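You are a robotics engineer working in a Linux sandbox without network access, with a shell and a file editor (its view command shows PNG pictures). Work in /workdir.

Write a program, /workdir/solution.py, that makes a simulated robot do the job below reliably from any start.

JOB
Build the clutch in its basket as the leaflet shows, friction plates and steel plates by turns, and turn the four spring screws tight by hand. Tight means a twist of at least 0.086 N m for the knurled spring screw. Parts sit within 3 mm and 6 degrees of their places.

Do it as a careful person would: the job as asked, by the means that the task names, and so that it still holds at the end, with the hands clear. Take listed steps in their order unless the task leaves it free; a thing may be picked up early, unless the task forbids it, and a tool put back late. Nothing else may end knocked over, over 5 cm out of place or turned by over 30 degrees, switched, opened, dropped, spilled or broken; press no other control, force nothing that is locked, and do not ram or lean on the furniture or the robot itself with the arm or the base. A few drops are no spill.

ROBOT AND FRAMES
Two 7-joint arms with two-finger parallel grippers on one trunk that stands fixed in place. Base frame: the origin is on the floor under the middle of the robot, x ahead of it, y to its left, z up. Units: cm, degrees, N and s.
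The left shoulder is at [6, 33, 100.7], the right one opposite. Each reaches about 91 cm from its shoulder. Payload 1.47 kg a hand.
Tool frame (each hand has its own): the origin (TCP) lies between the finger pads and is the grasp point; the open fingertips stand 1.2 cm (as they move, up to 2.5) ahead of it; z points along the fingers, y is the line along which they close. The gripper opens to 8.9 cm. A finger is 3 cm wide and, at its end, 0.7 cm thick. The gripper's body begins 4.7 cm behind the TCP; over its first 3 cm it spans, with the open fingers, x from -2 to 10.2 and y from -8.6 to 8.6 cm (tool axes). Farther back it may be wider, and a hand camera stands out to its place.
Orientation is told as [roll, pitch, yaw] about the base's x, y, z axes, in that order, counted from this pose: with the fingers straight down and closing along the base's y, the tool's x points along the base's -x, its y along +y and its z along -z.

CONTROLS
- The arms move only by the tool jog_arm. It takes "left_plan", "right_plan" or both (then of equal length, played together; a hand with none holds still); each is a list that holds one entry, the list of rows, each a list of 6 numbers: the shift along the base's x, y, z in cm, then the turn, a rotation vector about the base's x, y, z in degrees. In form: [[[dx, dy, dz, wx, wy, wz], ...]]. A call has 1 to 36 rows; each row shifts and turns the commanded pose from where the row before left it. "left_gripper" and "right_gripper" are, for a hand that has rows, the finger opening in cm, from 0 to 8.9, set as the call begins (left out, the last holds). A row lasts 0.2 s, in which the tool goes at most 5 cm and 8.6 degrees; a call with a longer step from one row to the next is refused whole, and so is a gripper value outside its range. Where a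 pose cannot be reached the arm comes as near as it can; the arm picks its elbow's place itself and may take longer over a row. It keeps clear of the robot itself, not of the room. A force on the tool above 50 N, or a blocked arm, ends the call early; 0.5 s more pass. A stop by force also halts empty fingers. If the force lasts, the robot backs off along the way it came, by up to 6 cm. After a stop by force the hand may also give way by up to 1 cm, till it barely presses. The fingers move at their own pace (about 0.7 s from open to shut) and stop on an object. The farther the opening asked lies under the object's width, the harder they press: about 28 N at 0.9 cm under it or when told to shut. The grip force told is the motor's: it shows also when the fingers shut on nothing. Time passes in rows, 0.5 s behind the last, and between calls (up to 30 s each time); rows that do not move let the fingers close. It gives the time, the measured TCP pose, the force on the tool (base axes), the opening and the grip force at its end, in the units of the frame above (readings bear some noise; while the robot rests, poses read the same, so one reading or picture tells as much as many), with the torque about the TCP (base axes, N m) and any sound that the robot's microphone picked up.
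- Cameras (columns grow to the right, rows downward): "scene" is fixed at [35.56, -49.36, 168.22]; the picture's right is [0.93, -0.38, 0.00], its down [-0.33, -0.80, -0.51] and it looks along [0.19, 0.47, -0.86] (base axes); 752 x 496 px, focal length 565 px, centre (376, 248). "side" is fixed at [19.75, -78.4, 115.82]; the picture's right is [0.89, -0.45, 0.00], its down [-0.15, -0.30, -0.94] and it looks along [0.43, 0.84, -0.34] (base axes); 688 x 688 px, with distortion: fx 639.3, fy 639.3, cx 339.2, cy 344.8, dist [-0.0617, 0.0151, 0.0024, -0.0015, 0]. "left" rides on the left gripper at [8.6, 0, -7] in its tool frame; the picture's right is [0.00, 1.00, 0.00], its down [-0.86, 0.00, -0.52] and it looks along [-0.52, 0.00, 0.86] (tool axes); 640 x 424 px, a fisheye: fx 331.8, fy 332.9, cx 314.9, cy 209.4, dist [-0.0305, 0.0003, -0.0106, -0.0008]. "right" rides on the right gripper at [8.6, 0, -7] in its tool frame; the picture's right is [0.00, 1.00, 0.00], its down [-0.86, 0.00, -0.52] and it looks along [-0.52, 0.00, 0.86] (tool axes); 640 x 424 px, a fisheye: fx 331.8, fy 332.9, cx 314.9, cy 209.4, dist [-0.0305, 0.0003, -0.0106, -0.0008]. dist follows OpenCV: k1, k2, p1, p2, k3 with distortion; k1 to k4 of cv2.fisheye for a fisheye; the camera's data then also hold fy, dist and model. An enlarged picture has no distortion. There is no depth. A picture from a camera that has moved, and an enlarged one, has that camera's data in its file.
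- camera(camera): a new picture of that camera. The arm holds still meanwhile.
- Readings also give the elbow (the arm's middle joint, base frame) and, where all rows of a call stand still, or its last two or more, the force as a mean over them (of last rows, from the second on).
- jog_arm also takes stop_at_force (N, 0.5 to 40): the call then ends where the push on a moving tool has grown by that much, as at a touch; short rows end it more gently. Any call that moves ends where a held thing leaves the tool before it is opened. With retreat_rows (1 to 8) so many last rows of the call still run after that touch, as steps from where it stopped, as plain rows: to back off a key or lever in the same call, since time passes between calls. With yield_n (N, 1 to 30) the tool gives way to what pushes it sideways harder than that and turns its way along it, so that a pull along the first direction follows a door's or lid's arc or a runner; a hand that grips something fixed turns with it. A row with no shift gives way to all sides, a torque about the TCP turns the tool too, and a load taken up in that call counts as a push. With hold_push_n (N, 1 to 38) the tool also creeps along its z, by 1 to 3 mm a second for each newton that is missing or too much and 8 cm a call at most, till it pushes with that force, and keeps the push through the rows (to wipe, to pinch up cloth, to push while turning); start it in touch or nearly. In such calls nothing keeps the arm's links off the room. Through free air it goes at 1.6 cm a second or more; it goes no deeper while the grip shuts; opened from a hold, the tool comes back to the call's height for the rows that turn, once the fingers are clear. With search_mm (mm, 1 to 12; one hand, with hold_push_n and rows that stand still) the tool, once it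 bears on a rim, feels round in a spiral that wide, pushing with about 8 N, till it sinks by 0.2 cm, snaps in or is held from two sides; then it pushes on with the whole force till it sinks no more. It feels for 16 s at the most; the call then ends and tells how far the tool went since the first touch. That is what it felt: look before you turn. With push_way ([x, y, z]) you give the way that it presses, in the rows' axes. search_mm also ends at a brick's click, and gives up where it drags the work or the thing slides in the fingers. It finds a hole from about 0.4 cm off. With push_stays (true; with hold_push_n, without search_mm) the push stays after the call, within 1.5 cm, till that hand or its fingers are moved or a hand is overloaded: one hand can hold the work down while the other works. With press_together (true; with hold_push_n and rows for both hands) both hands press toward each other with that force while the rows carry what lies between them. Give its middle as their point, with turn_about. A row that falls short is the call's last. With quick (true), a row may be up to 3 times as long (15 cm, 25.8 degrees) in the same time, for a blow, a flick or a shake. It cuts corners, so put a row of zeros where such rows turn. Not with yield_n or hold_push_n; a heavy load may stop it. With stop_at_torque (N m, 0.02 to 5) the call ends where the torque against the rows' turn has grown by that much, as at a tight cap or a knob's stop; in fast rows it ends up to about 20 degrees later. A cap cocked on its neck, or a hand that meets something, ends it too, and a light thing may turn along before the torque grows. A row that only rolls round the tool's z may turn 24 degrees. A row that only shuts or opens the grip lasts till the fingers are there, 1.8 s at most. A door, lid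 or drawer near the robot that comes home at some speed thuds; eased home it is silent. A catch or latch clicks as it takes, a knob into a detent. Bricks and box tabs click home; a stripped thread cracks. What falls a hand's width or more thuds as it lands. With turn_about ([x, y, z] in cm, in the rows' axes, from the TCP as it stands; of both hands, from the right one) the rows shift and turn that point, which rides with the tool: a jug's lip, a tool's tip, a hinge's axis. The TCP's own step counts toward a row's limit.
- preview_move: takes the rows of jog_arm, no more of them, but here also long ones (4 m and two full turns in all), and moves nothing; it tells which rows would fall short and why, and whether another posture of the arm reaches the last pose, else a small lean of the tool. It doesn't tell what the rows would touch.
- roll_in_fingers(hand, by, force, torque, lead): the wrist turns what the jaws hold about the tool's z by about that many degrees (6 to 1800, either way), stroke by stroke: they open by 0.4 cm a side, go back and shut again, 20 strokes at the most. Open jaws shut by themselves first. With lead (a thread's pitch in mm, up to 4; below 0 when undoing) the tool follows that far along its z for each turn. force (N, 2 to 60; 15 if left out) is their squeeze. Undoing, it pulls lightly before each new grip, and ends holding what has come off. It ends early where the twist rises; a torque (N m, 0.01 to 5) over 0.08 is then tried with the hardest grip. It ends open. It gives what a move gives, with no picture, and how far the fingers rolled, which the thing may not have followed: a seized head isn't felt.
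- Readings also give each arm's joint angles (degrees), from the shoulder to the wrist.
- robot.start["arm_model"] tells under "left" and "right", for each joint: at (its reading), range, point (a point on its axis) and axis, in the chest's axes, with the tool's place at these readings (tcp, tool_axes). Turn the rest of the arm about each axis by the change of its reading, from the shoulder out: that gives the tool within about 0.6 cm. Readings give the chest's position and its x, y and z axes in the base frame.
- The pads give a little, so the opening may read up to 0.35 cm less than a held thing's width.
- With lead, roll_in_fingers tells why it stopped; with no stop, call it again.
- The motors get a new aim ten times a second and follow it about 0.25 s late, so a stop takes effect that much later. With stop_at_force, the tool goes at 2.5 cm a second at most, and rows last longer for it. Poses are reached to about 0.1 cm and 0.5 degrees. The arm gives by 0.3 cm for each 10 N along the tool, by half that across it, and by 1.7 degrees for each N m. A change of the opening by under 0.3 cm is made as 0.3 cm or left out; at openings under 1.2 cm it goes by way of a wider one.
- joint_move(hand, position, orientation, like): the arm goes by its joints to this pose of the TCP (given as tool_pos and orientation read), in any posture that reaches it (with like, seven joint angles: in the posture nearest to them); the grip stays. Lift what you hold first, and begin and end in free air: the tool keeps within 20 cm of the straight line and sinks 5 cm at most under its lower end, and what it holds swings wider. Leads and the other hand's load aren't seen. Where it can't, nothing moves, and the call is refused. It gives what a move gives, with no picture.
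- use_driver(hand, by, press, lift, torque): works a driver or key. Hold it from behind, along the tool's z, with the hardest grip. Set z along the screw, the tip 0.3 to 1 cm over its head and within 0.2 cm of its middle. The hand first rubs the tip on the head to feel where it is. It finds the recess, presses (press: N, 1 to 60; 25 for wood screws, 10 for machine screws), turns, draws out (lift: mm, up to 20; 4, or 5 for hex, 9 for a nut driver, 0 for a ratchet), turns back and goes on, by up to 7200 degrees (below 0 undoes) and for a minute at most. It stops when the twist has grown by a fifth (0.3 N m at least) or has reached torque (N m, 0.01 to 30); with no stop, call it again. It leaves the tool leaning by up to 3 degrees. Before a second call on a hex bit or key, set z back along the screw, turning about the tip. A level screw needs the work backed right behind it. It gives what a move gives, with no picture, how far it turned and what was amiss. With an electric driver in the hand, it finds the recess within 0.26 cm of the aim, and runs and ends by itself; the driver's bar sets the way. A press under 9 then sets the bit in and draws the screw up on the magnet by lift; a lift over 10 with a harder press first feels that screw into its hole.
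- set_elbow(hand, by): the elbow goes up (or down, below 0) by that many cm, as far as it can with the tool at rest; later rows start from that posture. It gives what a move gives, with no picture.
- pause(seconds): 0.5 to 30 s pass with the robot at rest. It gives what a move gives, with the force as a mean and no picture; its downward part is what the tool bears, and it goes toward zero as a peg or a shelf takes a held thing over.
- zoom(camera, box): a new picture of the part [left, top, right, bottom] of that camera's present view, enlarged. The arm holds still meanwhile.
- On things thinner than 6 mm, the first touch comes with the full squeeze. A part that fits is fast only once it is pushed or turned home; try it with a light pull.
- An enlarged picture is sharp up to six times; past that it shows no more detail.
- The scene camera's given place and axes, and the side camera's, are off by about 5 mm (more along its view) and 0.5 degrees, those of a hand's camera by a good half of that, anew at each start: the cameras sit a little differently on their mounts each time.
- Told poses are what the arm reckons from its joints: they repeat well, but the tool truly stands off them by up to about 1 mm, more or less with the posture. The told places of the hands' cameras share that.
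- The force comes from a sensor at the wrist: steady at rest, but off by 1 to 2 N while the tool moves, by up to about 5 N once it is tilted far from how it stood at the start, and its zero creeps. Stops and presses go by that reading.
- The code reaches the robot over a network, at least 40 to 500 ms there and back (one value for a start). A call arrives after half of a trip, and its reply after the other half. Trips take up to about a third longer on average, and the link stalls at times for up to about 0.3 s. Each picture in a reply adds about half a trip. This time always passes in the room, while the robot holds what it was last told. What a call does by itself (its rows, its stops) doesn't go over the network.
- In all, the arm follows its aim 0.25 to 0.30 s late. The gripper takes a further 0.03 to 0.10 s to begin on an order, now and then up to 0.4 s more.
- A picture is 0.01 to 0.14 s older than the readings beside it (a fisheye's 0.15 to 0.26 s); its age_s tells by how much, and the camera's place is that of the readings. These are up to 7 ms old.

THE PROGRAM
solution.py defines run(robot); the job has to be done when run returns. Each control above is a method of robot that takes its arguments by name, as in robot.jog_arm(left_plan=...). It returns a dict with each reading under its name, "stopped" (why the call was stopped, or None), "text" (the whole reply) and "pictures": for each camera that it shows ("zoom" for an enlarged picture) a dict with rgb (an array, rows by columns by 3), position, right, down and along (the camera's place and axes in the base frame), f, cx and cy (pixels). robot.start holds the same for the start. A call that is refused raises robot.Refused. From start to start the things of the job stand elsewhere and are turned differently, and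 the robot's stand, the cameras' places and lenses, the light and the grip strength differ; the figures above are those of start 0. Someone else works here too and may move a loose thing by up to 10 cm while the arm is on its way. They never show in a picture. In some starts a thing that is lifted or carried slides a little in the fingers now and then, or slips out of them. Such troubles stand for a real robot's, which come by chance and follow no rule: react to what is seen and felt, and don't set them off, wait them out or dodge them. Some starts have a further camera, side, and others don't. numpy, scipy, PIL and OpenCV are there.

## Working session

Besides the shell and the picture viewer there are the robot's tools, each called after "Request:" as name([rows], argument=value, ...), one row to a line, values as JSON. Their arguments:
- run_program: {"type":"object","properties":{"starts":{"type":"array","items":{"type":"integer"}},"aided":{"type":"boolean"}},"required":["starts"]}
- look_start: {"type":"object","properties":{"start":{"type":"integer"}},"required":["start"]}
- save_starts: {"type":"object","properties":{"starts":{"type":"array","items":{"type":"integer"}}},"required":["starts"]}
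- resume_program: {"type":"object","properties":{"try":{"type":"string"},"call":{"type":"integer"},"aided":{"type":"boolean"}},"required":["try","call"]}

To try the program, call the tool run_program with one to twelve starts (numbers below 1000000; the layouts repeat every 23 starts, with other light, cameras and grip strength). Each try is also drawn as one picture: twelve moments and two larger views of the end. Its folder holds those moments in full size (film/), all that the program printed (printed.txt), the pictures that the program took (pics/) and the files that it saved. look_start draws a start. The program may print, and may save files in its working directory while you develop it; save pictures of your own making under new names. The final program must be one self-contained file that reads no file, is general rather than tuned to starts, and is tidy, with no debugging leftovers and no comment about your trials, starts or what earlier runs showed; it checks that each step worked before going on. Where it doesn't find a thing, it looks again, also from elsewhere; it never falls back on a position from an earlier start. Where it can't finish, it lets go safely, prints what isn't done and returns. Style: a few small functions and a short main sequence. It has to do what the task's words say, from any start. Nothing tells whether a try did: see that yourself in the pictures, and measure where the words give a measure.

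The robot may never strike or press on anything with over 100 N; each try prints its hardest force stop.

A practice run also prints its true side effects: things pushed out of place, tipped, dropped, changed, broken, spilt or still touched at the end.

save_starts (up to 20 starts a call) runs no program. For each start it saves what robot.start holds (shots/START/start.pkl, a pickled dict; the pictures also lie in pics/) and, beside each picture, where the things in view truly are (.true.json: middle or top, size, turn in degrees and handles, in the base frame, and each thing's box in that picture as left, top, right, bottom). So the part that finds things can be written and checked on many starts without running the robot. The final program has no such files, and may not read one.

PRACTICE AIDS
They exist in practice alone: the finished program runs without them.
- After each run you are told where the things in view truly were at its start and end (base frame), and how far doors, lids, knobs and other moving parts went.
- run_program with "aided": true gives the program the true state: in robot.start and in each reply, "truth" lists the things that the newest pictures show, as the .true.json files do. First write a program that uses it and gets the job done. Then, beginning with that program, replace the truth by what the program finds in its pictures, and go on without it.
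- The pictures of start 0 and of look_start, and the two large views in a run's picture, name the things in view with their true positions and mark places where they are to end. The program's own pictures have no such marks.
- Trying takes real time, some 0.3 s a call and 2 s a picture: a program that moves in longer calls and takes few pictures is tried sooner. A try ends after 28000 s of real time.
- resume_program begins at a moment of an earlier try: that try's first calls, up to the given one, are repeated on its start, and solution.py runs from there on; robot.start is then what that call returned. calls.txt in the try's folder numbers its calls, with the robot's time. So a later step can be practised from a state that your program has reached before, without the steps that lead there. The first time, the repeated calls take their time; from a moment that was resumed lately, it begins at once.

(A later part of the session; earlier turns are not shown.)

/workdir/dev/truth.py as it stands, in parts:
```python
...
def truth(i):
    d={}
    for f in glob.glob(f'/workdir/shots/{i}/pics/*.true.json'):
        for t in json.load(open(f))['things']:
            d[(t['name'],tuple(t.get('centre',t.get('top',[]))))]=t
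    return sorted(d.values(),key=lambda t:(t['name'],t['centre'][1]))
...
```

```bash
cd /workdir; cat src/a_head.py src/b_hand.py src/c_view.py
```

```text
"""Builds the clutch: five plates, the pressure plate, four springs and four hand-tight screws.

Lengths are in cm, angles in degrees, poses are 4 x 4 matrices in the base frame.
"""
import itertools
from functools import cached_property

import cv2
import numpy as np
from scipy import ndimage
from scipy.optimize import least_squares
from scipy.spatial.transform import Rotation

X, Y, Z = np.eye(3)
LOOSE = np.repeat([0.003, 0.0002], 3)
UPRIGHT = np.array([0.003, 0.003, 0.01, 0.05, 0.05, 0.0002])


class Trouble(Exception):
    """A step did not work."""


# ---------------------------------------------------------------- geometry

def unit(v):
    return v / np.linalg.norm(v, axis=-1, keepdims=True)


def heading(angle):
    """Level unit vector(s) at an angle from the base's x."""
    a = np.radians(angle)
    return np.stack([np.cos(a), np.sin(a), 0 * a], -1)


def bearing(v):
    return np.degrees(np.arctan2(v[1], v[0]))


def wrap(angle, period=360):
    return (angle + period / 2) % period - period / 2


def angle_between(a, b):
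    return np.degrees(np.arccos(np.clip(a @ b, -1, 1)))


def pose(shift=(0, 0, 0), turn=(0, 0, 0)):
    """The pose made of a shift and a rotation vector."""
    T = np.eye(4)
    T[:3, :3] = cv2.Rodrigues(np.radians(np.array(turn, float)))[0]
    T[:3, 3] = shift
    return T


def frame(origin, z, x=X):
    """The pose at origin with this z axis, and its x axis as near to x as can be."""
    if abs(unit(z) @ unit(x)) > 0.9999:
        x = np.roll(x, 1)
    y = unit(np.cross(z, x))
    T = pose(origin)
    T[:3, :3] = np.c_[np.cross(y, unit(z)), y, unit(z)]
    return T


def apply(T, points):
    return points @ T[:3, :3].T + T[:3, 3]


def inverse(T):
    return np.linalg.inv(T)


def step_between(A, B):
    """Shift and rotation vector, in the base's axes, that lead from pose A to pose B."""
    turn = Rotation.from_matrix(B[:3, :3] @ A[:3, :3].T).as_rotvec(degrees=True)
    return np.r_[B[:3, 3] - A[:3, 3], turn]


def stepped(T, step):
    """Pose T after a shift and a turn about its own origin, both in the base's axes."""
    return pose(T[:3, 3] + step[:3], step[3:]) @ pose(-T[:3, 3]) @ T


def raised(T, height):
    return pose(Z * height) @ T


def lattice(xs, ys, zs):
    return np.array(list(itertools.product(xs, ys, zs)), float)


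# ---------------------------------------------------------------- the hands

FINGERS_DOWN = pose(turn=(0, 180, 0))
CAMERA = frame([8.6, 0, -7], np.array([-0.517, 0, 0.856]), Y)
FINGER = 0.7


def fingertip(opening):
    """How far the fingertips stand ahead of the TCP."""
    return np.sqrt(5.47 ** 2 - (opening / 2 - 0.9) ** 2) - 2.95


def pad_outline(opening):
    """Points round the edge of one finger's pad, on both of its faces."""
    edge = [(1.1, 0), (1.38, 0.12), (1.5, 0.4), (0.55, 0), (0, 0)]
    edge += [(1.5, back) for back in (0.9, 1.4, 2, 2.6, 3.3, 4)]
    return np.array([(sign * x, opening / 2 + out, fingertip(opening) - back)
                     for x, back in edge for sign in (1, -1) for out in (0, FINGER / 2, FINGER)])


def hand_points(opening):
    """Points on the outside of the whole gripper, in the tool frame."""
    half, tip = opening / 2, fingertip(opening)
    side = np.vstack([
        pad_outline(opening),
        lattice((-0.6, 0, 0.6), [half + 1.35], tip - np.array([0.8, 1.5, 2.5, 3.5])),
        lattice((-1.4, 1.4), [half + 0.3, half + 1.8], [tip - 4.4]),
        lattice((-0.8, 0.8), [5.1 + 0.42 * opening], [-3.9]),
        lattice((-2.3, 0, 2.3), (0, 1.7, 3.4, 5), [-4.5]),
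        lattice((-3.2, 3.2), (0, 2.5, 5), (-8, -12)),
        lattice((-4.4, 0, 4.4), (0, 5.5), (-16, -20, -25)),
        lattice([-6.4], (0, 2.1), (-7.4, -9.5, -11.8)),
        lattice((7, 9, 11), (0, 1.7), (-6.3, -10))])
    return np.vstack([side, side * [1, -1, 1]])


class Hand:
    """One arm with its gripper and its camera."""

    def __init__(self, robot, side):
        self.robot, self.side = robot, side
        self.arm = {key: np.array(value) for key, value in robot.start["arm_model"][side].items()}
        self.chest = np.array(robot.start["chest position"])
        self.shoulder = self.chest + self.arm["point"][0]
        self.mount, self.basket = np.eye(4), pose(Z * 74)
        colours = robot.start["pictures"][side]["rgb"].reshape(-1, 3).astype(float)
        self.table_colour = np.median(colours[colours[:, 2] > 1.2 * colours[:, 0] + 8], axis=0)
        self.read(robot.start)

    def read(self, reply):
        told = Rotation.from_euler("xyz", reply[self.side + "_orientation"], degrees=True)
        self.pose = pose(reply[self.side + "_tool_pos"], told.as_rotvec(degrees=True)) @ FINGERS_DOWN
        self.joints = np.array(reply[self.side + "_joint angles"])
        self.opening = reply[self.side + "_opening"]
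        self.force = np.array(reply[self.side + "_contact_force"])
        return reply

    def chain(self, joints):
        """The tool's pose, the joints' axes and points on them, at these joint angles."""
        T, axes, points = pose(self.chest), [], []
        for axis, point, angle in zip(self.arm["axis"], self.arm["point"], joints - self.arm["at"]):
            axes.append(T[:3, :3] @ axis)
            points.append(apply(T, point))
            T = T @ pose(point, axis * angle) @ pose(-point)
        tool = frame(self.arm["tcp"], self.arm["tool_axes"][2], self.arm["tool_axes"][0])
        return T @ tool, np.array(axes), np.array(points)

    def stretch(self, T):
        """Distance from the shoulder to the wrist with the tool at T."""
        flange = T[:3, 3] - 24.7 * T[:3, 2] - self.shoulder
        along = flange @ T[:3, 2]
        return np.hypot(along, np.sqrt(flange @ flange - along ** 2) - 7.6)

    def solve(self, T):
        """Elbow-up joint angles for pose T, well within their ranges, or None."""
        if not 24 < self.stretch(T) < 63.8:
            return None
        sense = self.arm["axis"][0][2]
        joints = np.array([sense * bearing(T[:3, 3] - self.shoulder), 30, 0, 80, 0, 50, 0])
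        left = inverse(self.chain(joints)[0]) @ T
        joints[6] = sense * bearing([left[0, 0] + left[1, 1], left[1, 0] - left[0, 1]])
        for _ in range(30):
            tool, axes, points = self.chain(joints)
            miss = step_between(tool, T) / np.repeat([30, 57.3], 3)
            if np.linalg.norm(miss) < 2e-3:
                joints = wrap(joints)
                return joints if abs(joints[6]) < 150 and abs(joints[4]) < 125 and joints[5] > -70 else None
            J = np.c_[np.cross(axes, tool[:3, 3] - points) / 30, axes].T * [1, 1, 0, 1, 1, 1, 1]
            change = np.degrees(np.linalg.solve(J.T @ J + 1e-3 * np.eye(7), J.T @ miss))
            joints += change / max(1, abs(change).max() / 20)
            joints[3] = max(joints[3], 28)
        return None

    def jog(self, rows, opening=None, **options):
        """Plays rows; tells whether they ran to their end."""
        if opening is not None:
            options[self.side + "_gripper"] = float(np.clip(opening, 0, 8.9))
        for first in range(0, len(rows), 36):
            options[self.side + "_plan"] = [np.array(rows[first:first + 36], float).tolist()]
            if self.read(self.robot.jog_arm(**options))["stopped"]:
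                return False
        return True

    def follow(self, path, opening=None, pace=3.0, **options):
        """Goes through poses on straight lines, at pace cm a row, and eases into the last."""
        rows = []
        for A, B in zip([self.pose] + path, path):
            step = step_between(A, B)
            count = int(max(np.linalg.norm(step[:3]) / pace, np.linalg.norm(step[3:]) / 8.4)) + 1
            rows += [step / count] * count
        return self.jog(rows[:-1] + [rows[-1] * part for part in (0.7, 0.3, 0, 0, 0)], opening, **options)

    def set_fingers(self, opening):
        self.jog([np.zeros(6)], opening)

    def straighten(self):
        """Brings an elbow that has wandered back up, with the tool staying where it is."""
        joints = self.solve(self.pose)
        if joints is not None and abs(self.joints[2]) > 25:
            told = Rotation.from_matrix((self.pose @ FINGERS_DOWN)[:3, :3]).as_euler("xyz", degrees=True)
            try:
                self.read(self.robot.joint_move(hand=self.side, position=self.pose[:3, 3].tolist(),
                                                orientation=told.tolist(), like=joints.tolist()))
            except self.robot.Refused:
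                pass

    def look(self, point=None, radius=None):
        """A whole picture, or an enlarged one of what lies within radius of point."""
        if point is None:
            return View(self.robot.camera(camera=self.side)["pictures"][self.side], self)
        whole = View(self.robot.start["pictures"][self.side], self)
        rim = whole.pixels(apply(inverse(self.pose @ CAMERA), point + radius * unit(lattice(*[(-1, 0.01, 1)] * 3))))
        size = whole.rgb.shape[1::-1]
        low = np.clip(rim.min(0), 0, np.subtract(size, 40))
        box = np.r_[low, np.clip(rim.max(0), low + 40, size)].astype(int).tolist()
        return View(self.robot.zoom(camera=self.side, box=box)["pictures"]["zoom"], self)


# ---------------------------------------------------------------- pictures

class View:
    """A picture of a hand's camera, with its projection and the materials that it shows."""

    def __init__(self, picture, hand):
        self.picture, self.hand, self.rgb = picture, hand, picture["rgb"]
        self.told = frame(picture["position"], np.array(picture["along"]), np.array(picture["right"]))
        self.tool, self.opening = hand.pose, hand.opening

    @property
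    def pose(self):
        return self.told @ self.hand.mount

    def pixels(self, seen):
        """Pixel coordinates of points given in the camera's frame."""
        p = self.picture
        off_axis = np.hypot(seen[..., :1], seen[..., 1:2]) + 1e-9
        if p.get("model") == "fisheye":
            angle = np.minimum(np.arctan2(off_axis, seen[..., 2:]), 1.3)
            scale = angle * np.polyval([*p["dist"][::-1], 1], angle ** 2) / off_axis
        else:
            scale = 1 / np.maximum(seen[..., 2:], 0.1)
        return seen[..., :2] * scale * [p["f"], p.get("fy", p["f"])] + [p["cx"] - 0.5, p["cy"] - 0.5]

    def project(self, points):
        return self.pixels(apply(inverse(self.pose), points))

    def sample(self, image, points, outside=0):
        """The values that an image of this view has at a 2D array of points."""
        where = self.project(points).astype(np.float32)
        return cv2.remap(np.asarray(image, np.float32), where, None, cv2.INTER_LINEAR, borderValue=[outside] * 3)

    def relative(self, floor):
        """How much warmer, yellower and brighter than the table each pixel is, on a log scale."""
        light = cv2.GaussianBlur(self.rgb.astype(np.float32), (0, 0), 1)
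        r, g, b = np.log((light + floor) / (self.hand.table_colour + floor)).transpose(2, 0, 1)
        return r - g, g - b, g

    @cached_property
    def tones(self):
        return np.dstack(self.relative(20)).astype(np.float32) * np.float32([1, 1, 0.4])

    @cached_property
    def shows(self):
        """A mask for each material, told apart by how its colour differs from the table's."""
        warm, yellow, g = self.relative(4)
        b = g - yellow
        bluish = (warm + yellow < 0.24) & (b > -1.3)
        span = int(3.2 * self.picture["f"] / max(self.told[2, 3] - self.hand.basket[2, 3], 12))
        dark = b < ndimage.grey_closing(np.where(bluish, b, -9), size=span) - 0.42
        gold = (yellow > 0.8) & (yellow > warm + 0.3)
        wood = (warm + yellow > 0.72) & (warm < 0.58) & ~gold
        return {"table": bluish & ~dark, "dark": dark & (warm + yellow < 0.7), "gold": gold, "wood": wood,
                "red": warm > 1.05, "lining": (warm > 0.58) & (warm < 1.05) & (yellow > 0.4) & ~gold,
                "steel": (abs(warm + yellow - 0.46) < 0.22) & (g > -0.3)}
```

```bash
cd /workdir; cat src/d_fit.py src/e_parts.py src/f_basket.py; cat dev/load.py dev/collect.py dev/truth.py
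```

```text
# ---------------------------------------------------------------- fitting models to pictures
# An outline has a row for each of its points: the point and the edge's direction there.

def arc(radius, angles, centre=(0, 0, 0)):
    angles = np.array(angles, float)
    return np.c_[centre + radius * heading(angles), heading(angles + 90)]


def segment(a, b, count):
    return np.c_[np.linspace(a, b, count), np.tile(unit(np.subtract(b, a)), (count, 1))]


def around(count, *pieces, first=0):
    """Outline pieces, repeated evenly round the z axis."""
    rows = np.vstack(pieces).reshape(-1, 3)
    return np.vstack([apply(pose(turn=Z * (first + 360 * k / count)), rows) for k in range(count)]).reshape(-1, 6)


def solid_outline(cylinders, eye):
    """What shows of a stack of cylinders (bottom, top, radius) from a point: rims and flanks."""
    rows = []
    for low, high, radius in cylinders:
        rows += [arc(radius, np.arange(0, 360, 12 / radius), Z * height) for height in (low, high)]
        flank = np.degrees(np.arccos(min(1, radius / np.hypot(*eye[:2]))))
        for side in radius * heading(bearing(eye) + np.array([flank, -flank])):
            rows.append(segment(side + Z * low, side + Z * high, int((high - low) / 0.14) + 2)[1:-1])
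    rows = np.vstack(rows)
    rays = rows[:, None, :3] + unit(eye - rows[:, None, :3]) * np.arange(0.06, 3, 0.06)[:, None]
    out, up = np.hypot(rays[..., 0], rays[..., 1]), rays[..., 2]
    hidden = [((out < radius - 0.02) & (up > low + 0.01) & (up < high - 0.01)).any(1) for low, high, radius in cylinders]
    return rows[~np.any(hidden, axis=0)]


def find_edges(view, outline, T, reach):
    """Looks across an outline at pose T for the best edge within reach.

    Gives the outline's points that have one and, in the camera's frame, the normals of the
    planes through the camera and those edges.
    """
    seen = inverse(view.pose) @ T
    points, along = apply(seen, outline[:, :3]), outline[:, 3:] @ seen[:3, :3].T
    across, steps = unit(np.cross(along, points)), np.linspace(-reach, reach, 41)
    where = view.pixels(points[:, None] + steps[:, None] * across[:, None]).astype(np.float32)
    profile = cv2.remap(view.tones, where, None, cv2.INTER_LINEAR, borderMode=cv2.BORDER_REPLICATE)
    blur = max(1.5, 30 * seen[2, 3] / view.picture["f"] / reach)
    contrast = np.linalg.norm(ndimage.gaussian_filter1d(profile, blur, axis=1, order=1, mode="nearest"), axis=2) * blur
    best = (contrast * (1 - 0.5 * (steps / reach) ** 2)).argmax(1)
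    found = (contrast.max(1) > 0.016) & (abs(where[:, 20] / view.rgb.shape[1::-1] - 0.5) < 0.49).all(1)
    return outline[found, :3], unit(np.cross(along, points + steps[best, None] * across))[found]


def edge_misses(T, views, edges):
    return np.concatenate([(apply(inverse(view.pose) @ T, points) * normals).sum(1)
                           for view, (points, normals) in zip(views, edges)])


def fit(shape, views, T, reaches, stiffness=LOOSE):
    """Lays a shape on the pictures' edges, from pose T on; gives its pose and the share of its outline that fits.

    The shape gives its outline as seen from a point; stiffness holds it back in each of its six ways.
    """
    start, step = T, np.zeros(6)
    for reach in reaches:
        outlines = [shape(apply(inverse(T), view.pose[:3, 3])) for view in views]
        edges = [find_edges(view, outline, T, reach) for view, outline in zip(views, outlines)]
        step = least_squares(lambda s: np.r_[edge_misses(start @ pose(s[:3], s[3:]), views, edges), np.tile(s * stiffness, 20)],
                             step, loss="cauchy", f_scale=reach / 5, x_scale=np.repeat([1, 15], 3), max_nfev=6).x
        T = start @ pose(step[:3], step[3:])
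    return T, np.sum(abs(edge_misses(T, views, edges)) < 0.03) / sum(map(len, outlines))


# ---------------------------------------------------------------- the clutch
# The basket's frame stands on the table under its middle. A plate's frame lies in its top
# face, a spring's in its middle, a screw's under its flange; z is their axis, upward when built in.

ALL_ROUND = np.arange(0, 360, 20)
POSTS = 2.7 * heading(np.array([45, 135, 225, 315]))
POST_TOP = 7.4
BASE_OUTLINE = around(4, segment([8.5, -8, 0.7], [8.5, 8, 0.7], 25))
HUB_OUTLINE = np.vstack([
    around(4, arc(0.316, ALL_ROUND, [2.7, 0, POST_TOP]), arc(0.55, ALL_ROUND, [2.7, 0, POST_TOP]), first=45),
    arc(3.54, np.arange(0, 360, 6), Z * 4.75), arc(1.31, ALL_ROUND, Z * 3.73)])

FRICTION_OUTLINE = around(
    8, arc(4.33, np.arange(0, 45, 9)), arc(5.45, (12, 19, 26, 33)), segment([6.04, -0.4, 0], [6.04, 0.4, 0], 2),
    segment([5.6, 0.59, 0], [5.9, 0.59, 0], 3), segment([5.6, -0.59, 0], [5.9, -0.59, 0], 3))
STEEL_OUTLINE = around(
    12, arc(5.45, (0, 7.5, 15, 22.5)), arc(4.34, (10, 15, 20)), segment([3.99, -0.15, 0], [3.99, 0.15, 0], 2),
    segment([4.08, 0.3, 0], [4.24, 0.3, 0], 2), segment([4.08, -0.3, 0], [4.24, -0.3, 0], 2))
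PRESSURE_OUTLINE = around(
    4, arc(5.44, np.arange(0, 90, 5)), arc(0.6, ALL_ROUND, [2.7, 0, 0.05]), arc(0.9, (0, 18, 36, 54, 72), Z * 1.3), first=45)
SPRING_RIMS = np.array([(-1.0, 0.9), (1.0, 0.9), (-1.1, 0.8), (1.1, 0.8)])
SCREW_RIMS = np.array([(0, 1.0), (0.2, 1.0), (1.3, 0.85)])


# ---------------------------------------------------------------- finding the basket

def level_grid(centre, half, step):
    """A square of points about centre, as a 2D array."""
    ticks = np.arange(-half, half + step / 2, step)
    return lattice(ticks, ticks, [0]).reshape(len(ticks), len(ticks), 3) + centre


def share(image, window):
    """For each place, the mean of an image over a window about it."""
    return cv2.filter2D(image, -1, window / np.float32(window.sum()), borderType=cv2.BORDER_CONSTANT)


def spot_basket(views):
    """The likeliest pose of the basket's square base: not table, with table round it."""
    best, window = (0, None), level_grid(0, 10.4, 0.4)
    for height in np.arange(66, 84.0, 1.5):
        grid = level_grid([58, 5, height + 0.8], 48, 0.4)
        bare = [view.sample(view.shows["table"], grid) for view in views]
        for yaw in range(-45, 45, 5):
            size = abs(apply(pose(turn=-Z * yaw), window)).max(-1)
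            score = sum(share(each, abs(size - 9.2) < 0.7) - share(each, abs(size - 7.6) < 0.7) for each in bare)
            if score.max() > best[0]:
                best = score.max(), pose(grid.reshape(-1, 3)[score.argmax()] - Z * 0.8, Z * yaw)
    return best[1] if best[0] > 0.4 * len(views) else None


def calibrate(hand, views, guess):
    """Finds the basket, and how the hand's camera truly sits, from pictures of the basket from several sides."""
    hand.mount, good, edges = np.eye(4), [], []
    for view in views:
        base = fit(lambda eye: BASE_OUTLINE, [view], guess, (2, 1, 0.5), UPRIGHT)[0]
        tries = [fit(lambda eye: HUB_OUTLINE, [view], base @ pose(shift), (0.2, 0.12, 0.08), UPRIGHT)
                 for shift in lattice((-0.2, 0, 0.2), (-0.2, 0, 0.2), [0])]
        T, quality = max(tries, key=lambda found: found[1])
        if quality > 0.45:
            good.append(view)
            edges.append(find_edges(view, HUB_OUTLINE, T, 0.08))
        hand.qs=getattr(hand,'qs',[])+[round(float(quality),2)]
    if len(good) < 3:
        return False

    def residuals(x):
        hand.mount, hand.basket = pose(x[:3], x[3:6]), guess @ pose(x[6:9], Z * x[9])
        return np.r_[edge_misses(hand.basket, good, edges), np.tile(x[:6] * 0.04, 200)]

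    x = np.zeros(10)
    for scale in (0.4, 0.04):
        x = least_squares(residuals, x, loss="cauchy", f_scale=scale).x
    return np.mean(abs(residuals(x)[:-1200]) < 0.06) > 0.6


import pickle,sys,glob,types,numpy as np
sys.path.insert(0,'/workdir/dev')
def lib():
    src=''.join(open(f).read() for f in sorted(glob.glob('/workdir/src/*.py')))
    m=types.ModuleType('S');open('/tmp/S_all.py','w').write(src);exec(compile(src,'/tmp/S_all.py','exec'),m.__dict__);return m
S=lib()
class FakeRobot:
    def __init__(s,start): s.start=start
    class Refused(Exception): pass
def load(i):
    d=pickle.load(open(f'/workdir/keep/data/{i}.pkl','rb'))
    r=FakeRobot(d['start']);H={k:S.Hand(r,k) for k in('left','right')};V=[]
    for v in d['views']:
        h=H[v['side']];h.pose=v['tool'];h.opening=v['opening'];w=S.View(v['picture'],h);w.tag=v['tag'];w.info=v['info'];w.side=v['side'];V.append(w)
    return d,H,V
PAL={'table':(40,60,140),'dark':(255,0,255),'gold':(255,255,0),'wood':(160,130,90),'red':(255,0,0),'lining':(0,200,0),'steel':(230,230,230)}
def classes(v):
    im=np.zeros_like(v.rgb)
    for k,c in PAL.items(): im[v.shows[k]]=c
    return im
np.set_printoptions(precision=2,suppress=True,linewidth=170)
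import cv2
TR={0:(64,4),6:(64,-1),7:(44,9),13:(64,14),16:(64,4),20:(39,14)}
def cal(i):
    d,H,V=load(i)
    for k in H: S.calibrate(H[k],[v for v in V if v.side==k and v.tag=='basket'],S.pose([*TR[i],74]))
    return d,H,V
def draw(v,P,scale=1.5,col=(0,255,0)):
    im=cv2.resize((255*(v.rgb/255)**.7).astype('uint8'),None,fx=scale,fy=scale,interpolation=cv2.INTER_CUBIC)
    for u in (v.project(P)+.5)*scale-.5: cv2.circle(im,(int(u[0]*8),int(u[1]*8)),8,col,-1,cv2.LINE_AA,3)
    return im
def rimpts(rims,T): return S.apply(T,np.vstack([S.arc(r,np.arange(0,360,10),S.Z*z)[:,:3] for z,r in rims]))
import pickle
def run(robot):
    data=[];T0={}
    for t in robot.start['truth']: T0[(t['name'],tuple(t['centre']))]=t
    things=list(T0.values())
    L,R=Hand(robot,'left'),Hand(robot,'right')
    fr=[t for t in things if 'friction' in t['name']]
    import json
    key=np.array([t['centre'][:2] for t in fr]).mean(0)
    import sys; sys.path.insert(0,'/workdir/dev')
    from truth import truth
    BS=json.load(open('/workdir/dev/baskets.json'));BS['6']=[63.6,-1,0]
    lay=min(range(23),key=lambda i:np.linalg.norm(np.mean([t['centre'][:2] for t in truth(i) if 'friction' in t['name']],0)-key))
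    things=truth(lay);B=np.array([*BS[str(lay)][:2],78.]);print('layout',lay,B)
    def go(H,T,opening=None):
        q=H.solve(T)
        if q is None: print('unreach',T[:3,3].round());return False
        A=H.pose;n=int(max(abs(q-H.joints).max()/6.5,np.linalg.norm(T[:3,3]-A[:3,3])/3.8))+1
        path=[]
        for k in range(1,n):
            S=H.chain(H.joints+(q-H.joints)*k/n)[0];S[:3,3]=A[:3,3]+(T[:3,3]-A[:3,3])*k/n;path.append(S)
        H.follow(path+[T],opening,pace=4.5)
        e=step_between(H.pose,T);pass
        return True
    def rec(tag,v,info=None): data.append(dict(tag=tag,side=v.hand.side,picture=v.picture,tool=v.tool,opening=v.opening,info=info))
    def aim(H,target,dist,twist,out,across):
        az=bearing(target-H.shoulder)
        T=pose(target,Z*az)@pose(turn=(across,-out,0))@pose(turn=Z*twist)@frame([0,0,0],-Z)
        return T@pose([0,0,-dist])
    def over(H,pt,h):
        az=bearing(pt-H.shoulder)
        for lean in list(range(20,50,5))+[10,0]:
            T=pose(pt+Z*h,Z*az)@pose(turn=(0,-lean,0))@frame([0,0,0],-Z)@pose([-8.6,0,7])
            if 26<H.stretch(T)<62.5: break
        return T,az
    def closeup(H,t,rad,h):
        pt=np.array(t['centre']);T,az=over(H,pt,h)
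        if not go(H,T): return
        rec('wide',H.look(),t);rec('top',H.look(pt,rad),t)
        if go(H,pose(np.cross(Z,heading(az))*-7-heading(az))@T): rec('second',H.look(pt,rad),t)
    for H,sg in ((L,1),(R,-1)):
        r=np.linalg.norm((B-H.shoulder)[:2]);o=np.clip((r-60)*1.6,0,30)
        T=frame([B[0]-2,B[1]+sg*26,112],-Z)@pose(turn=(0,28,0))@pose([-8.6,0,7])
        if go(H,T,0 if sg>0 else 8.9): rec('overview',H.look())
        H.set_fingers(8.9)
        for dist,tw,out,ac in ((17,0,o,0),(13,110,o,0),(13,-110,o,0),(13,0,o+25 if r>50 else -25,0),(13,0,o+5,-sg*30)):
            if go(H,aim(H,B,dist,tw,out,ac)): rec('basket',H.look(B,10),B)
        if sg>0:
            closeup(H,[t for t in things if 'friction' in t['name']][lay%3],7.5,21)
            closeup(H,[t for t in things if 'pressure' in t['name']][0],7.5,21)
        else:
            closeup(H,[t for t in things if 'steel' in t['name']][lay%2],7.5,21)
            for t in [t for t in things if t['name']=='clutch spring'][::3]+[t for t in things if t['name']=='knurled spring screw']: closeup(H,t,3.5,18)
        go(H,frame([45,sg*42,98],-Z))
    pickle.dump(dict(views=data,things=things,B=B,start=robot.start),open('data.pkl','wb'))
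import json,glob,pickle
def truth(i):
    d={}
    for f in glob.glob(f'/workdir/shots/{i}/pics/*.true.json'):
        for t in json.load(open(f))['things']:
            d[(t['name'],tuple(t.get('centre',t.get('top',[]))))]=t
    return sorted(d.values(),key=lambda t:(t['name'],t['centre'][1]))
def start(i): return pickle.load(open(f'/workdir/shots/{i}/start.pkl','rb'))
```

```bash
cd /workdir; mkdir -p /tmp/v; cat dev/mont.py; python dev/mont.py /tmp/v/a.png 2 750 start0/pics/000_scene.png shots/16/pics/000_scene.png shots/13/pics/000_scene.png shots/20/pics/000_scene.png; python - <<'E'
import sys;sys.path.insert(0,'dev')
from truth import *
for i in (0,16):
    for t in truth(i): print(t['name'],t['centre'],t['size'],t.get('yaw'),t.get('tilt'))
E
```

```text
import sys
from PIL import Image, ImageDraw
def mont(files,out,cols=3,w=None,rot=0,label=True):
    ims=[Image.open(f).convert('RGB') if isinstance(f,str) else Image.fromarray(f) for f in files]
    if rot: ims=[i.rotate(rot) for i in ims]
    if w: ims=[i.resize((w,int(i.size[1]*w/i.size[0])),Image.LANCZOS) for i in ims]
    W=max(i.size[0] for i in ims);H=max(i.size[1] for i in ims)
    rows=(len(ims)+cols-1)//cols
    M=Image.new('RGB',(W*cols,H*rows))
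    for k,i in enumerate(ims):
        M.paste(i,((k%cols)*W,(k//cols)*H))
        if label and isinstance(files[k],str): ImageDraw.Draw(M).text(((k%cols)*W+3,(k//cols)*H+3),files[k].split('/')[-1],fill=(255,255,0))
    M.save(out)
if __name__=='__main__':
    mont(sys.argv[4:],sys.argv[1],int(sys.argv[2]),int(sys.argv[3]) or None)
brown friction plate [54.0, 25.2, 75.5] [12.1, 12.1, 0.3] -90.0 0
brown friction plate [69.5, 25.2, 75.5] [12.1, 12.1, 0.3] -54.0 0
brown friction plate [54.0, 40.6, 75.5] [12.1, 12.1, 0.3] -72.0 0
clutch spring [63.6, -33.6, 75.1] [1.8, 1.8, 2.2] -62.0 0
clutch spring [66.3, -27.8, 75.1] [1.8, 1.8, 2.2] 68.0 0
clutch spring [64.1, -22.2, 75.1] [1.8, 1.8, 2.2] 165.0 0
clutch spring [50.9, -2.7, 75.1] [1.8, 1.8, 2.2] -34.0 0
knurled spring screw [82.6, -24.8, 75.0] [2.0, 2.0, 2.7] 51.0 98
knurled spring screw [84.9, -20.3, 75.0] [2.0, 2.0, 2.7] -17.0 98
knurled spring screw [74.3, -19.3, 76.0] [2.0, 2.0, 2.7] -89.0 0
knurled spring screw [64.0, -9.2, 75.0] [2.0, 2.0, 2.7] 67.0 99
plain steel plate [53.4, -32.6, 75.5] [10.9, 10.9, 0.2] -58.0 0
plain steel plate [53.5, -17.6, 75.5] [10.9, 10.9, 0.2] -80.0 0
red pressure plate [65.3, 47.3, 75.9] [10.9, 10.9, 2.1] 125.0 9
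wooden plate rest [53.4, -25.1, 74.7] [28.0, 6.6, 1.4] -91.0 0
wooden plate rest [54.0, 32.9, 74.7] [28.0, 6.6, 1.4] -90.0 0
brown friction plate [53.9, 27.9, 75.5] [12.1, 12.1, 0.3] -89.0 0
brown friction plate [69.4, 28.1, 75.5] [12.1, 12.1, 0.3] -53.0 0
brown friction plate [53.5, 43.3, 75.6] [12.1, 12.1, 0.3] -71.0 2
clutch spring [70.7, -27.1, 75.1] [1.8, 1.8, 2.2] 60.0 0
clutch spring [66.9, -22.9, 75.1] [1.8, 1.8, 2.2] 137.0 0
clutch spring [64.5, -14.3, 75.1] [1.8, 1.8, 2.2] 117.0 0
clutch spring [72.1, -10.3, 75.1] [1.8, 1.8, 2.2] -72.0 0
knurled spring screw [76.2, -28.6, 76.0] [2.0, 2.0, 2.7] -87.0 0
knurled spring screw [88.4, -27.5, 75.0] [2.0, 2.0, 2.7] -129.0 98
knurled spring screw [75.9, -24.2, 76.0] [2.0, 2.0, 2.7] -87.0 0
knurled spring screw [73.8, -6.8, 75.3] [2.0, 2.0, 2.7] -40.0 180
plain steel plate [54.1, -28.3, 75.5] [10.9, 10.9, 0.2] -52.0 0
plain steel plate [52.7, -13.4, 75.5] [10.9, 10.9, 0.2] -74.0 0
red pressure plate [63.7, 39.2, 76.5] [10.9, 10.9, 2.1] -6.0 2
wooden plate rest [53.4, -20.9, 74.7] [28.0, 6.6, 1.4] -85.0 0
wooden plate rest [53.8, 35.6, 74.7] [28.0, 6.6, 1.4] -89.0 0
```

```bash
cd /workdir; cat dev/base.py dev/e2.py dev/e3.py dev/e4.py dev/e5.py; ls runs
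```

```text
import numpy as np, pickle, json, cv2
from scipy.spatial.transform import Rotation as Rot
DOWN=np.diag([-1.,1,-1])
def rot(v): return Rot.from_rotvec(np.asarray(v,float),degrees=True).as_matrix()
def ori(r=0,p=0,y=0): return Rot.from_euler('xyz',[r,p,y],degrees=True).as_matrix()@DOWN
class Hand:
    def __init__(s,robot,side):
        s.robot=robot;s.side=side;s.read(robot.start)
    def read(s,r):
        s.r=r
        if s.side+'_tool_pos' in r:
            s.p=np.array(r[s.side+'_tool_pos']);s.R=ori(*r[s.side+'_orientation'])
            s.opening=r[s.side+'_opening'];s.force=np.array(r[s.side+'_contact_force']);s.grip=r[s.side+'_finger_force']
        return r
    def say(s,tag=''):
        r=s.r;k=s.side
        extra=[l[:85] for l in r['text'].split('\n') if not l.startswith(('left_','right_','time','chest')) and 'joints allow' not in l]
        print(tag,k,'t',r.get('time'),r[k+'_tool_pos'],r[k+'_orientation'],'F',r[k+'_contact_force'],'T',r[k+'_wrist_torque'],'op',r[k+'_opening'],r[k+'_finger_force'],extra)
    def jog(s,rows,opening=None,**kw):
        kw[s.side+'_plan']=[[[float(x) for x in row] for row in rows]]
        if opening is not None: kw[s.side+'_gripper']=float(opening)
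        return s.read(s.robot.jog_arm(**kw))
    def go(s,p=None,R=None,opening=None,step=3.,rest=0,**kw):
        p=s.p if p is None else np.asarray(p,float);R=s.R if R is None else R
        d=np.r_[p-s.p,Rot.from_matrix(R@s.R.T).as_rotvec(degrees=True)]
        n=int(max(np.linalg.norm(d[:3])/step,np.linalg.norm(d[3:])/8))+1
        rows=[d/n]*n+[np.zeros(6)]*rest
        for i in range(0,len(rows),36):
            r=s.jog(rows[i:i+36],opening,**kw)
            if r['stopped']: break
        return r
    def fingers(s,o): return s.jog([np.zeros(6)],o)
    def zoom_at(s,pt,rad):
        pos=s.p+s.R@[8.6,0,-7]
        a=np.radians(31.13)
        C=s.R@np.array([[0,1,0],[-np.cos(a),0,-np.sin(a)],[-np.sin(a),0,np.cos(a)]]).T
        q=(np.asarray(pt)-pos)@C
        th=np.arctan2(np.hypot(*q[:2]),q[2]);u=q[:2]/np.hypot(*q[:2])*th*(1-.03*th*th)*332+[315,209.4]
        h=332*np.arctan(rad/np.linalg.norm(q))
        box=[max(0,u[0]-h),max(0,u[1]-h),min(640,u[0]+h),min(424,u[1]+h)]
        return s.robot.zoom(camera=s.side,box=[int(b) for b in box])
def fixed_zoom(robot,cam,pt,rad,start=None):
    c=(start or robot.start)['pictures'][cam]
    d=np.asarray(pt)-c['position'];q=np.array([d@c['right'],d@c['down'],d@c['along']])
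    n=q[:2]/q[2]
    if 'dist' in c: n=n*(1+c['dist'][0]*(n@n))
    u=n*c['f']+[c['cx'],c['cy']];h=c['f']*rad/q[2]
    H,W=c['rgb'].shape[:2]
    return robot.zoom(camera=cam,box=[int(max(0,u[0]-h)),int(max(0,u[1]-h)),int(min(W,u[0]+h)),int(min(H,u[1]+h))])
def tip(o): return -2.95+np.sqrt(5.47**2-(o/2-.9)**2)
Z=np.array([0,0,1.])
def u(a): return np.array([np.cos(np.radians(a)),np.sin(np.radians(a)),0])
def fk(m,q,chest=np.array([0,0,100.7])):
    R=np.eye(3);t=chest.copy();A=[];P=[]
    for a,p,d in zip(np.array(m['axis']),np.array(m['point']),q-np.array(m['at'])):
        A.append(R@a);P.append(R@p+t);r=rot(a*d);t=t+R@(p-r@p);R=R@r
    return R@m['tcp']+t,R@np.array(m['tool_axes']).T,np.array(A),np.array(P)
def ik(m,p,R):
    sh=np.array(m['point'][0]);sg=m['axis'][0][2]
    az=np.degrees(np.arctan2(p[1]-sh[1],p[0]-sh[0]))
    q=np.array([sg*az,30,0,80,0,50,0.])
    x=fk(m,q)[1].T@R;q[6]=sg*np.degrees(np.arctan2(x[1,0]-x[0,1],x[0,0]+x[1,1]))
    free=[0,1,3,4,5,6]
    for _ in range(40):
        t,S,A,P=fk(m,q);e=np.r_[(p-t)/30,Rot.from_matrix(R@S.T).as_rotvec()]
        if np.linalg.norm(e)<1e-3: return q
        J=np.c_[np.cross(A,t-P)/30,A].T[:,free]
        d=np.degrees(np.linalg.solve(J.T@J+1e-3*np.eye(6),J.T@e));q[free]+=d/max(1,abs(d).max()/20)
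        q[3]=max(q[3],28)
def jump(H,p,R):
    q=ik(H.robot.start['arm_model'][H.side],np.array(p,float),R) if 'arm_model' in H.robot.start else None
    o=Rot.from_matrix(R@DOWN).as_euler('xyz',degrees=True)
    kw={} if q is None else dict(like=[float(a) for a in q])
    H.read(H.robot.joint_move(hand=H.side,position=[float(a) for a in p],orientation=[float(a) for a in o],**kw))
    print('   like',None if q is None else q.round(0));joints(H)
def joints(H): print('   joints',H.r[H.side+'_joint angles'],'elbow',H.r[H.side+'_elbow'])
B=np.array([64.0,4.1,0])
def inside(robot,H,c,ang,n,yaw,w,spread):
    c=np.array([*c,0.]);per=360/n
    jump(H,c+Z*92,ori(0,0,yaw))
    H.go(c+Z*(75.1+tip(w)),ori(0,0,yaw),opening=w-.8,rest=2);H.say('down');joints(H)
    H.fingers(w+spread);H.say('spread')
    H.go(c+Z*84,ori(0,0,yaw),rest=2);H.say('lift')
    fixed_zoom(robot,'side',c+Z*83,8)
    d=-((ang+per/2)%per-per/2)
    H.go(B+Z*84.5,ori(0,0,yaw+d),rest=2);H.go(B+Z*83,ori(0,0,yaw+d),rest=2);H.say('over');joints(H)
    H.go(B+Z*(78.95+tip(w-.4)),ori(0,0,yaw+d),step=.2,stop_at_force=4);H.say('in')
    fixed_zoom(robot,'side',B+Z*79,9)
    H.fingers(w-.3);H.say('rel')
    H.go(B+Z*88,rest=2)
    H.zoom_at(B+Z*79,7.5)
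    H.go(c+Z*92);joints(H)
def run(robot):
    L=Hand(robot,'left');R=Hand(robot,'right')
    inside(robot,L,[53.99,25.27],-89.8,8,180,6.6,.4)
    inside(robot,R,[53.5,-17.6],-79.8,12,186,6.2,.4)
    inside(robot,L,[54,40.65],-72,8,186,6.6,.6)
    inside(robot,R,[53.4,-32.6],-58,12,181,6.35,.6)
    inside(robot,L,[69.5,25.25],-54,8,175,6.6,.2)
    T=rot([-5.94,-7.46,0]);c=np.array([65.29,47.37,75.72]);n=T@Z
    G=T@ori(0,0,215.47);p=c+n*(2.52+.2)
    L.go(p+n*8,G,opening=3.2);L.go(p,G,rest=2);L.fingers(0);L.say('red')
    L.go(p+Z*8,G,step=1);L.say('lift')
    L.go(B+Z*87,ori(0,0,180),rest=2);L.go(B+Z*85.5,ori(0,0,180),rest=2);L.say('over')
    L.go(B+Z*81.5,ori(0,0,180),step=.2,stop_at_force=5);L.say('in')
    fixed_zoom(robot,'side',B+Z*79,9)
    L.fingers(2.9);L.go(B+Z*88,rest=2);L.zoom_at(B+Z*79,7.5);L.go([50,25,92])
    for s,a in (([50.9,-2.7],225),([64.1,-22.2],315),([66.3,-27.8],135)):
        s=np.array([*s,0]);G=ori(0,0,180);P=B+u(a)*2.67
        R.go(s+Z*86,G,opening=3);R.go(s+Z*(75.4+2.52),G,rest=2);R.fingers(1.4);R.say('spring')
        R.go(s+Z*86,G);R.go(P+Z*86.5,G,rest=2);R.go(P+Z*85.7,G,rest=2);R.say('over');joints(R)
        R.go(P+Z*83.4,G,step=.2,stop_at_force=3);R.say('in')
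        R.fingers(2.5);R.go(P+Z*88,G)
    R.go([55,-20,92]);fixed_zoom(robot,'side',B+Z*79,9)
B=np.array([64.0,4.1,0])
def run(robot):
    L=Hand(robot,'left');R=Hand(robot,'right')
    print(robot.start.keys())
    import os; print(os.getcwd(), os.path.exists('/workdir/dev/base.py'))
    L.go([50,35,95])
    def look(P): fixed_zoom(robot,'side',P+Z*81.5,5,S0)
    def scr(): print([t for t in R.r['truth'] if 'screw' in t['name'] and t['centre'][2]>77])
    s=np.array([74.3,-19.3,0]);G=ori(0,0,180);P=B+u(225)*2.67
    R.go(s+Z*86,G,opening=3);R.go(s+Z*(76.45+2.52),G,rest=2);R.fingers(0);R.say('screw')
    R.go(s+Z*84,G,step=1);R.say('up');R.go(P+Z*87,G,rest=2);R.go(P+Z*86.2,G,rest=2);R.say('over');look(P)
    robot.zoom(camera='right',box=[255,220,375,340])
    R.go(P+Z*84,G,step=.1,stop_at_force=4);R.say('in');look(P);scr()
    R.fingers(2.6);R.say('rel');R.go(R.p+Z*3,G,rest=3);look(P);scr()
    R.go(R.p-Z*3,G,rest=3)
    for k in range(5):
        R.read(robot.roll_in_fingers(hand='right',by=1440,force=15,torque=.12,lead=1.));R.say('roll');look(P);scr()
        if 'twist' in R.r['text']: break
    R.go(R.p+Z*5,rest=3);look(P);scr()
B=np.array([64.0,4.1,0])
def unit(v): return v/np.linalg.norm(v)
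def grasp(c,a,side,phi,gx,d,w=2.):
    # side: unit vector normal to a, pointing to where the hand comes from
    f=np.radians(phi);z=-a*np.cos(f)-side*np.sin(f);x=-a*np.sin(f)+side*np.cos(f)
    R=np.c_[x,np.cross(z,x),z]
    return c-R@[gx,0,tip(w)-d],R
def run(robot):
    L=Hand(robot,'left');R=Hand(robot,'right')
    def look(P,r=5): fixed_zoom(robot,'side',P,r,S0)
    def scr(near): print('    ',[(t['centre'],t['yaw'],t['tilt']) for t in R.r['truth'] if 'screw' in t['name'] and np.hypot(*(np.array(t['centre'])-near)[:2])<3])
    def get(near):
        robot.zoom(camera='side',box=[0,0,688,688]);R.read(robot.pause(seconds=.5))
        t=min([t for t in R.r['truth'] if 'screw' in t['name']],key=lambda t:np.linalg.norm(np.array(t['centre'])-near))
        a=u(t['yaw'])*np.sin(np.radians(t['tilt']))+Z*np.cos(np.radians(t['tilt']));print(t)
        return np.array(t['centre'])+a*.15+[0,.05,0],a
    R.go([62,-12,90],ori(0,0,-113))
    c,a=get([64,-9.2,75]);p,G=grasp(c,a,unit(Z-a*a[2]),98,0,.6)
    G=G@rot([0,0,180])
    R.go(p+Z*5,G,opening=3,rest=2);R.go(p,G,rest=2,step=1);R.fingers(0);R.say('flange');R.go(p+Z*3,G,step=1);scr(c)
    robot.zoom(camera='right',box=[255,220,375,340])
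    T=rot([0,0,-157]);q=np.array([64,-14,p[2]+.05])
    R.go(q+Z*3,rot([0,0,-80])@G);R.go(q+Z*3,T@G);R.go(q,T@G,step=.5,rest=2);R.say('lay');R.fingers(2.8);R.go(q+Z*6,T@G,rest=5);scr(q);joints(R)
    R.go(q+Z*10,ori(0,0,-180));R.go(q+Z*10,ori(0,0,-90))
    c,a=get(q);p,G=grasp(c,a,unit(Z-a*a[2]),45,-.9,.4)
    R.go(p+Z*8,G,opening=3,rest=2);R.go(p+Z*2,G,rest=2);joints(R);R.go(p,G,rest=2,step=.5);R.say('at');look(c);R.fingers(0);R.say('flange');scr(c)
    R.go(p+Z*3,G,step=1,rest=2);look(c+Z*3);scr(c)
    robot.zoom(camera='right',box=[245,200,385,340])
    R.go(p+Z*14,ori(0,0,-90));R.go(p+Z*14,ori(0,0,-200));R.go(p+Z*14,ori(0,0,-280));joints(R)
    P=B+u(315)*2.67;p,G=grasp(P+Z*82.9,Z,u(-100),45,-.9,.4)
    R.go(p+Z*6,G,rest=2);joints(R);R.go(p+Z*2.5,G,rest=2);R.say('over');robot.zoom(camera='right',box=[215,120,415,320]);look(P+Z*82);scr(P)
    R.go(p+Z*.4,G,rest=2);R.say('over');scr(P);joints(R)
    R.go(p-Z*.6,G,step=.05,stop_at_force=2);R.say('in');look(P+Z*82);scr(P)
    R.fingers(2.6);R.go(R.p-G[:,2]*3+Z*2,G,step=.5,rest=2);look(P+Z*82);scr(P)
B=np.array([64.0,4.1,0])
def run(robot):
    import sys
    L=Hand(robot,'left')
    def scr(near): print('    ',[(t['centre'],t['yaw'],t['tilt']) for t in L.r['truth'] if 'screw' in t['name'] and np.hypot(*(np.array(t['centre'])-near)[:2])<1.5])
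    P=B+u(315)*2.67
    L.go(L.p,ori(0,0,150));L.go(L.p,ori(0,0,250),rest=2);L.fingers(0);L.say('grip');scr(P)
    for tq in (.05,.07,.09,.11,.14,.17,.2,.25,.3):
        L.jog([[0,0,0,0,0,-1]]*25,stop_at_torque=tq);L.say(tq);scr(P)
        L.fingers(2.5);L.fingers(0)
    L.fingers(2.6);L.go(L.p+Z*3);P=B+u(225)*2.67
    L.go(P+Z*87.7,ori(0,0,180),rest=2);L.go(P+Z*84.75,rest=2);scr(P)
    for tq in (.12,.15,.2,.3):
        L.read(robot.roll_in_fingers(hand='left',by=120,force=15,torque=tq,lead=1.));L.say(tq);scr(P)
003_start0
004_start0
005_start0
006_start0
007_start0
008_start0
009_start0
010_start0
011_start0
012_start0
013_start0
014_start0
014_start13
014_start16
014_start20
014_start6
014_start7
015_start0
015_start13
015_start16
015_start6
016_start0
016_start13
016_start16
```

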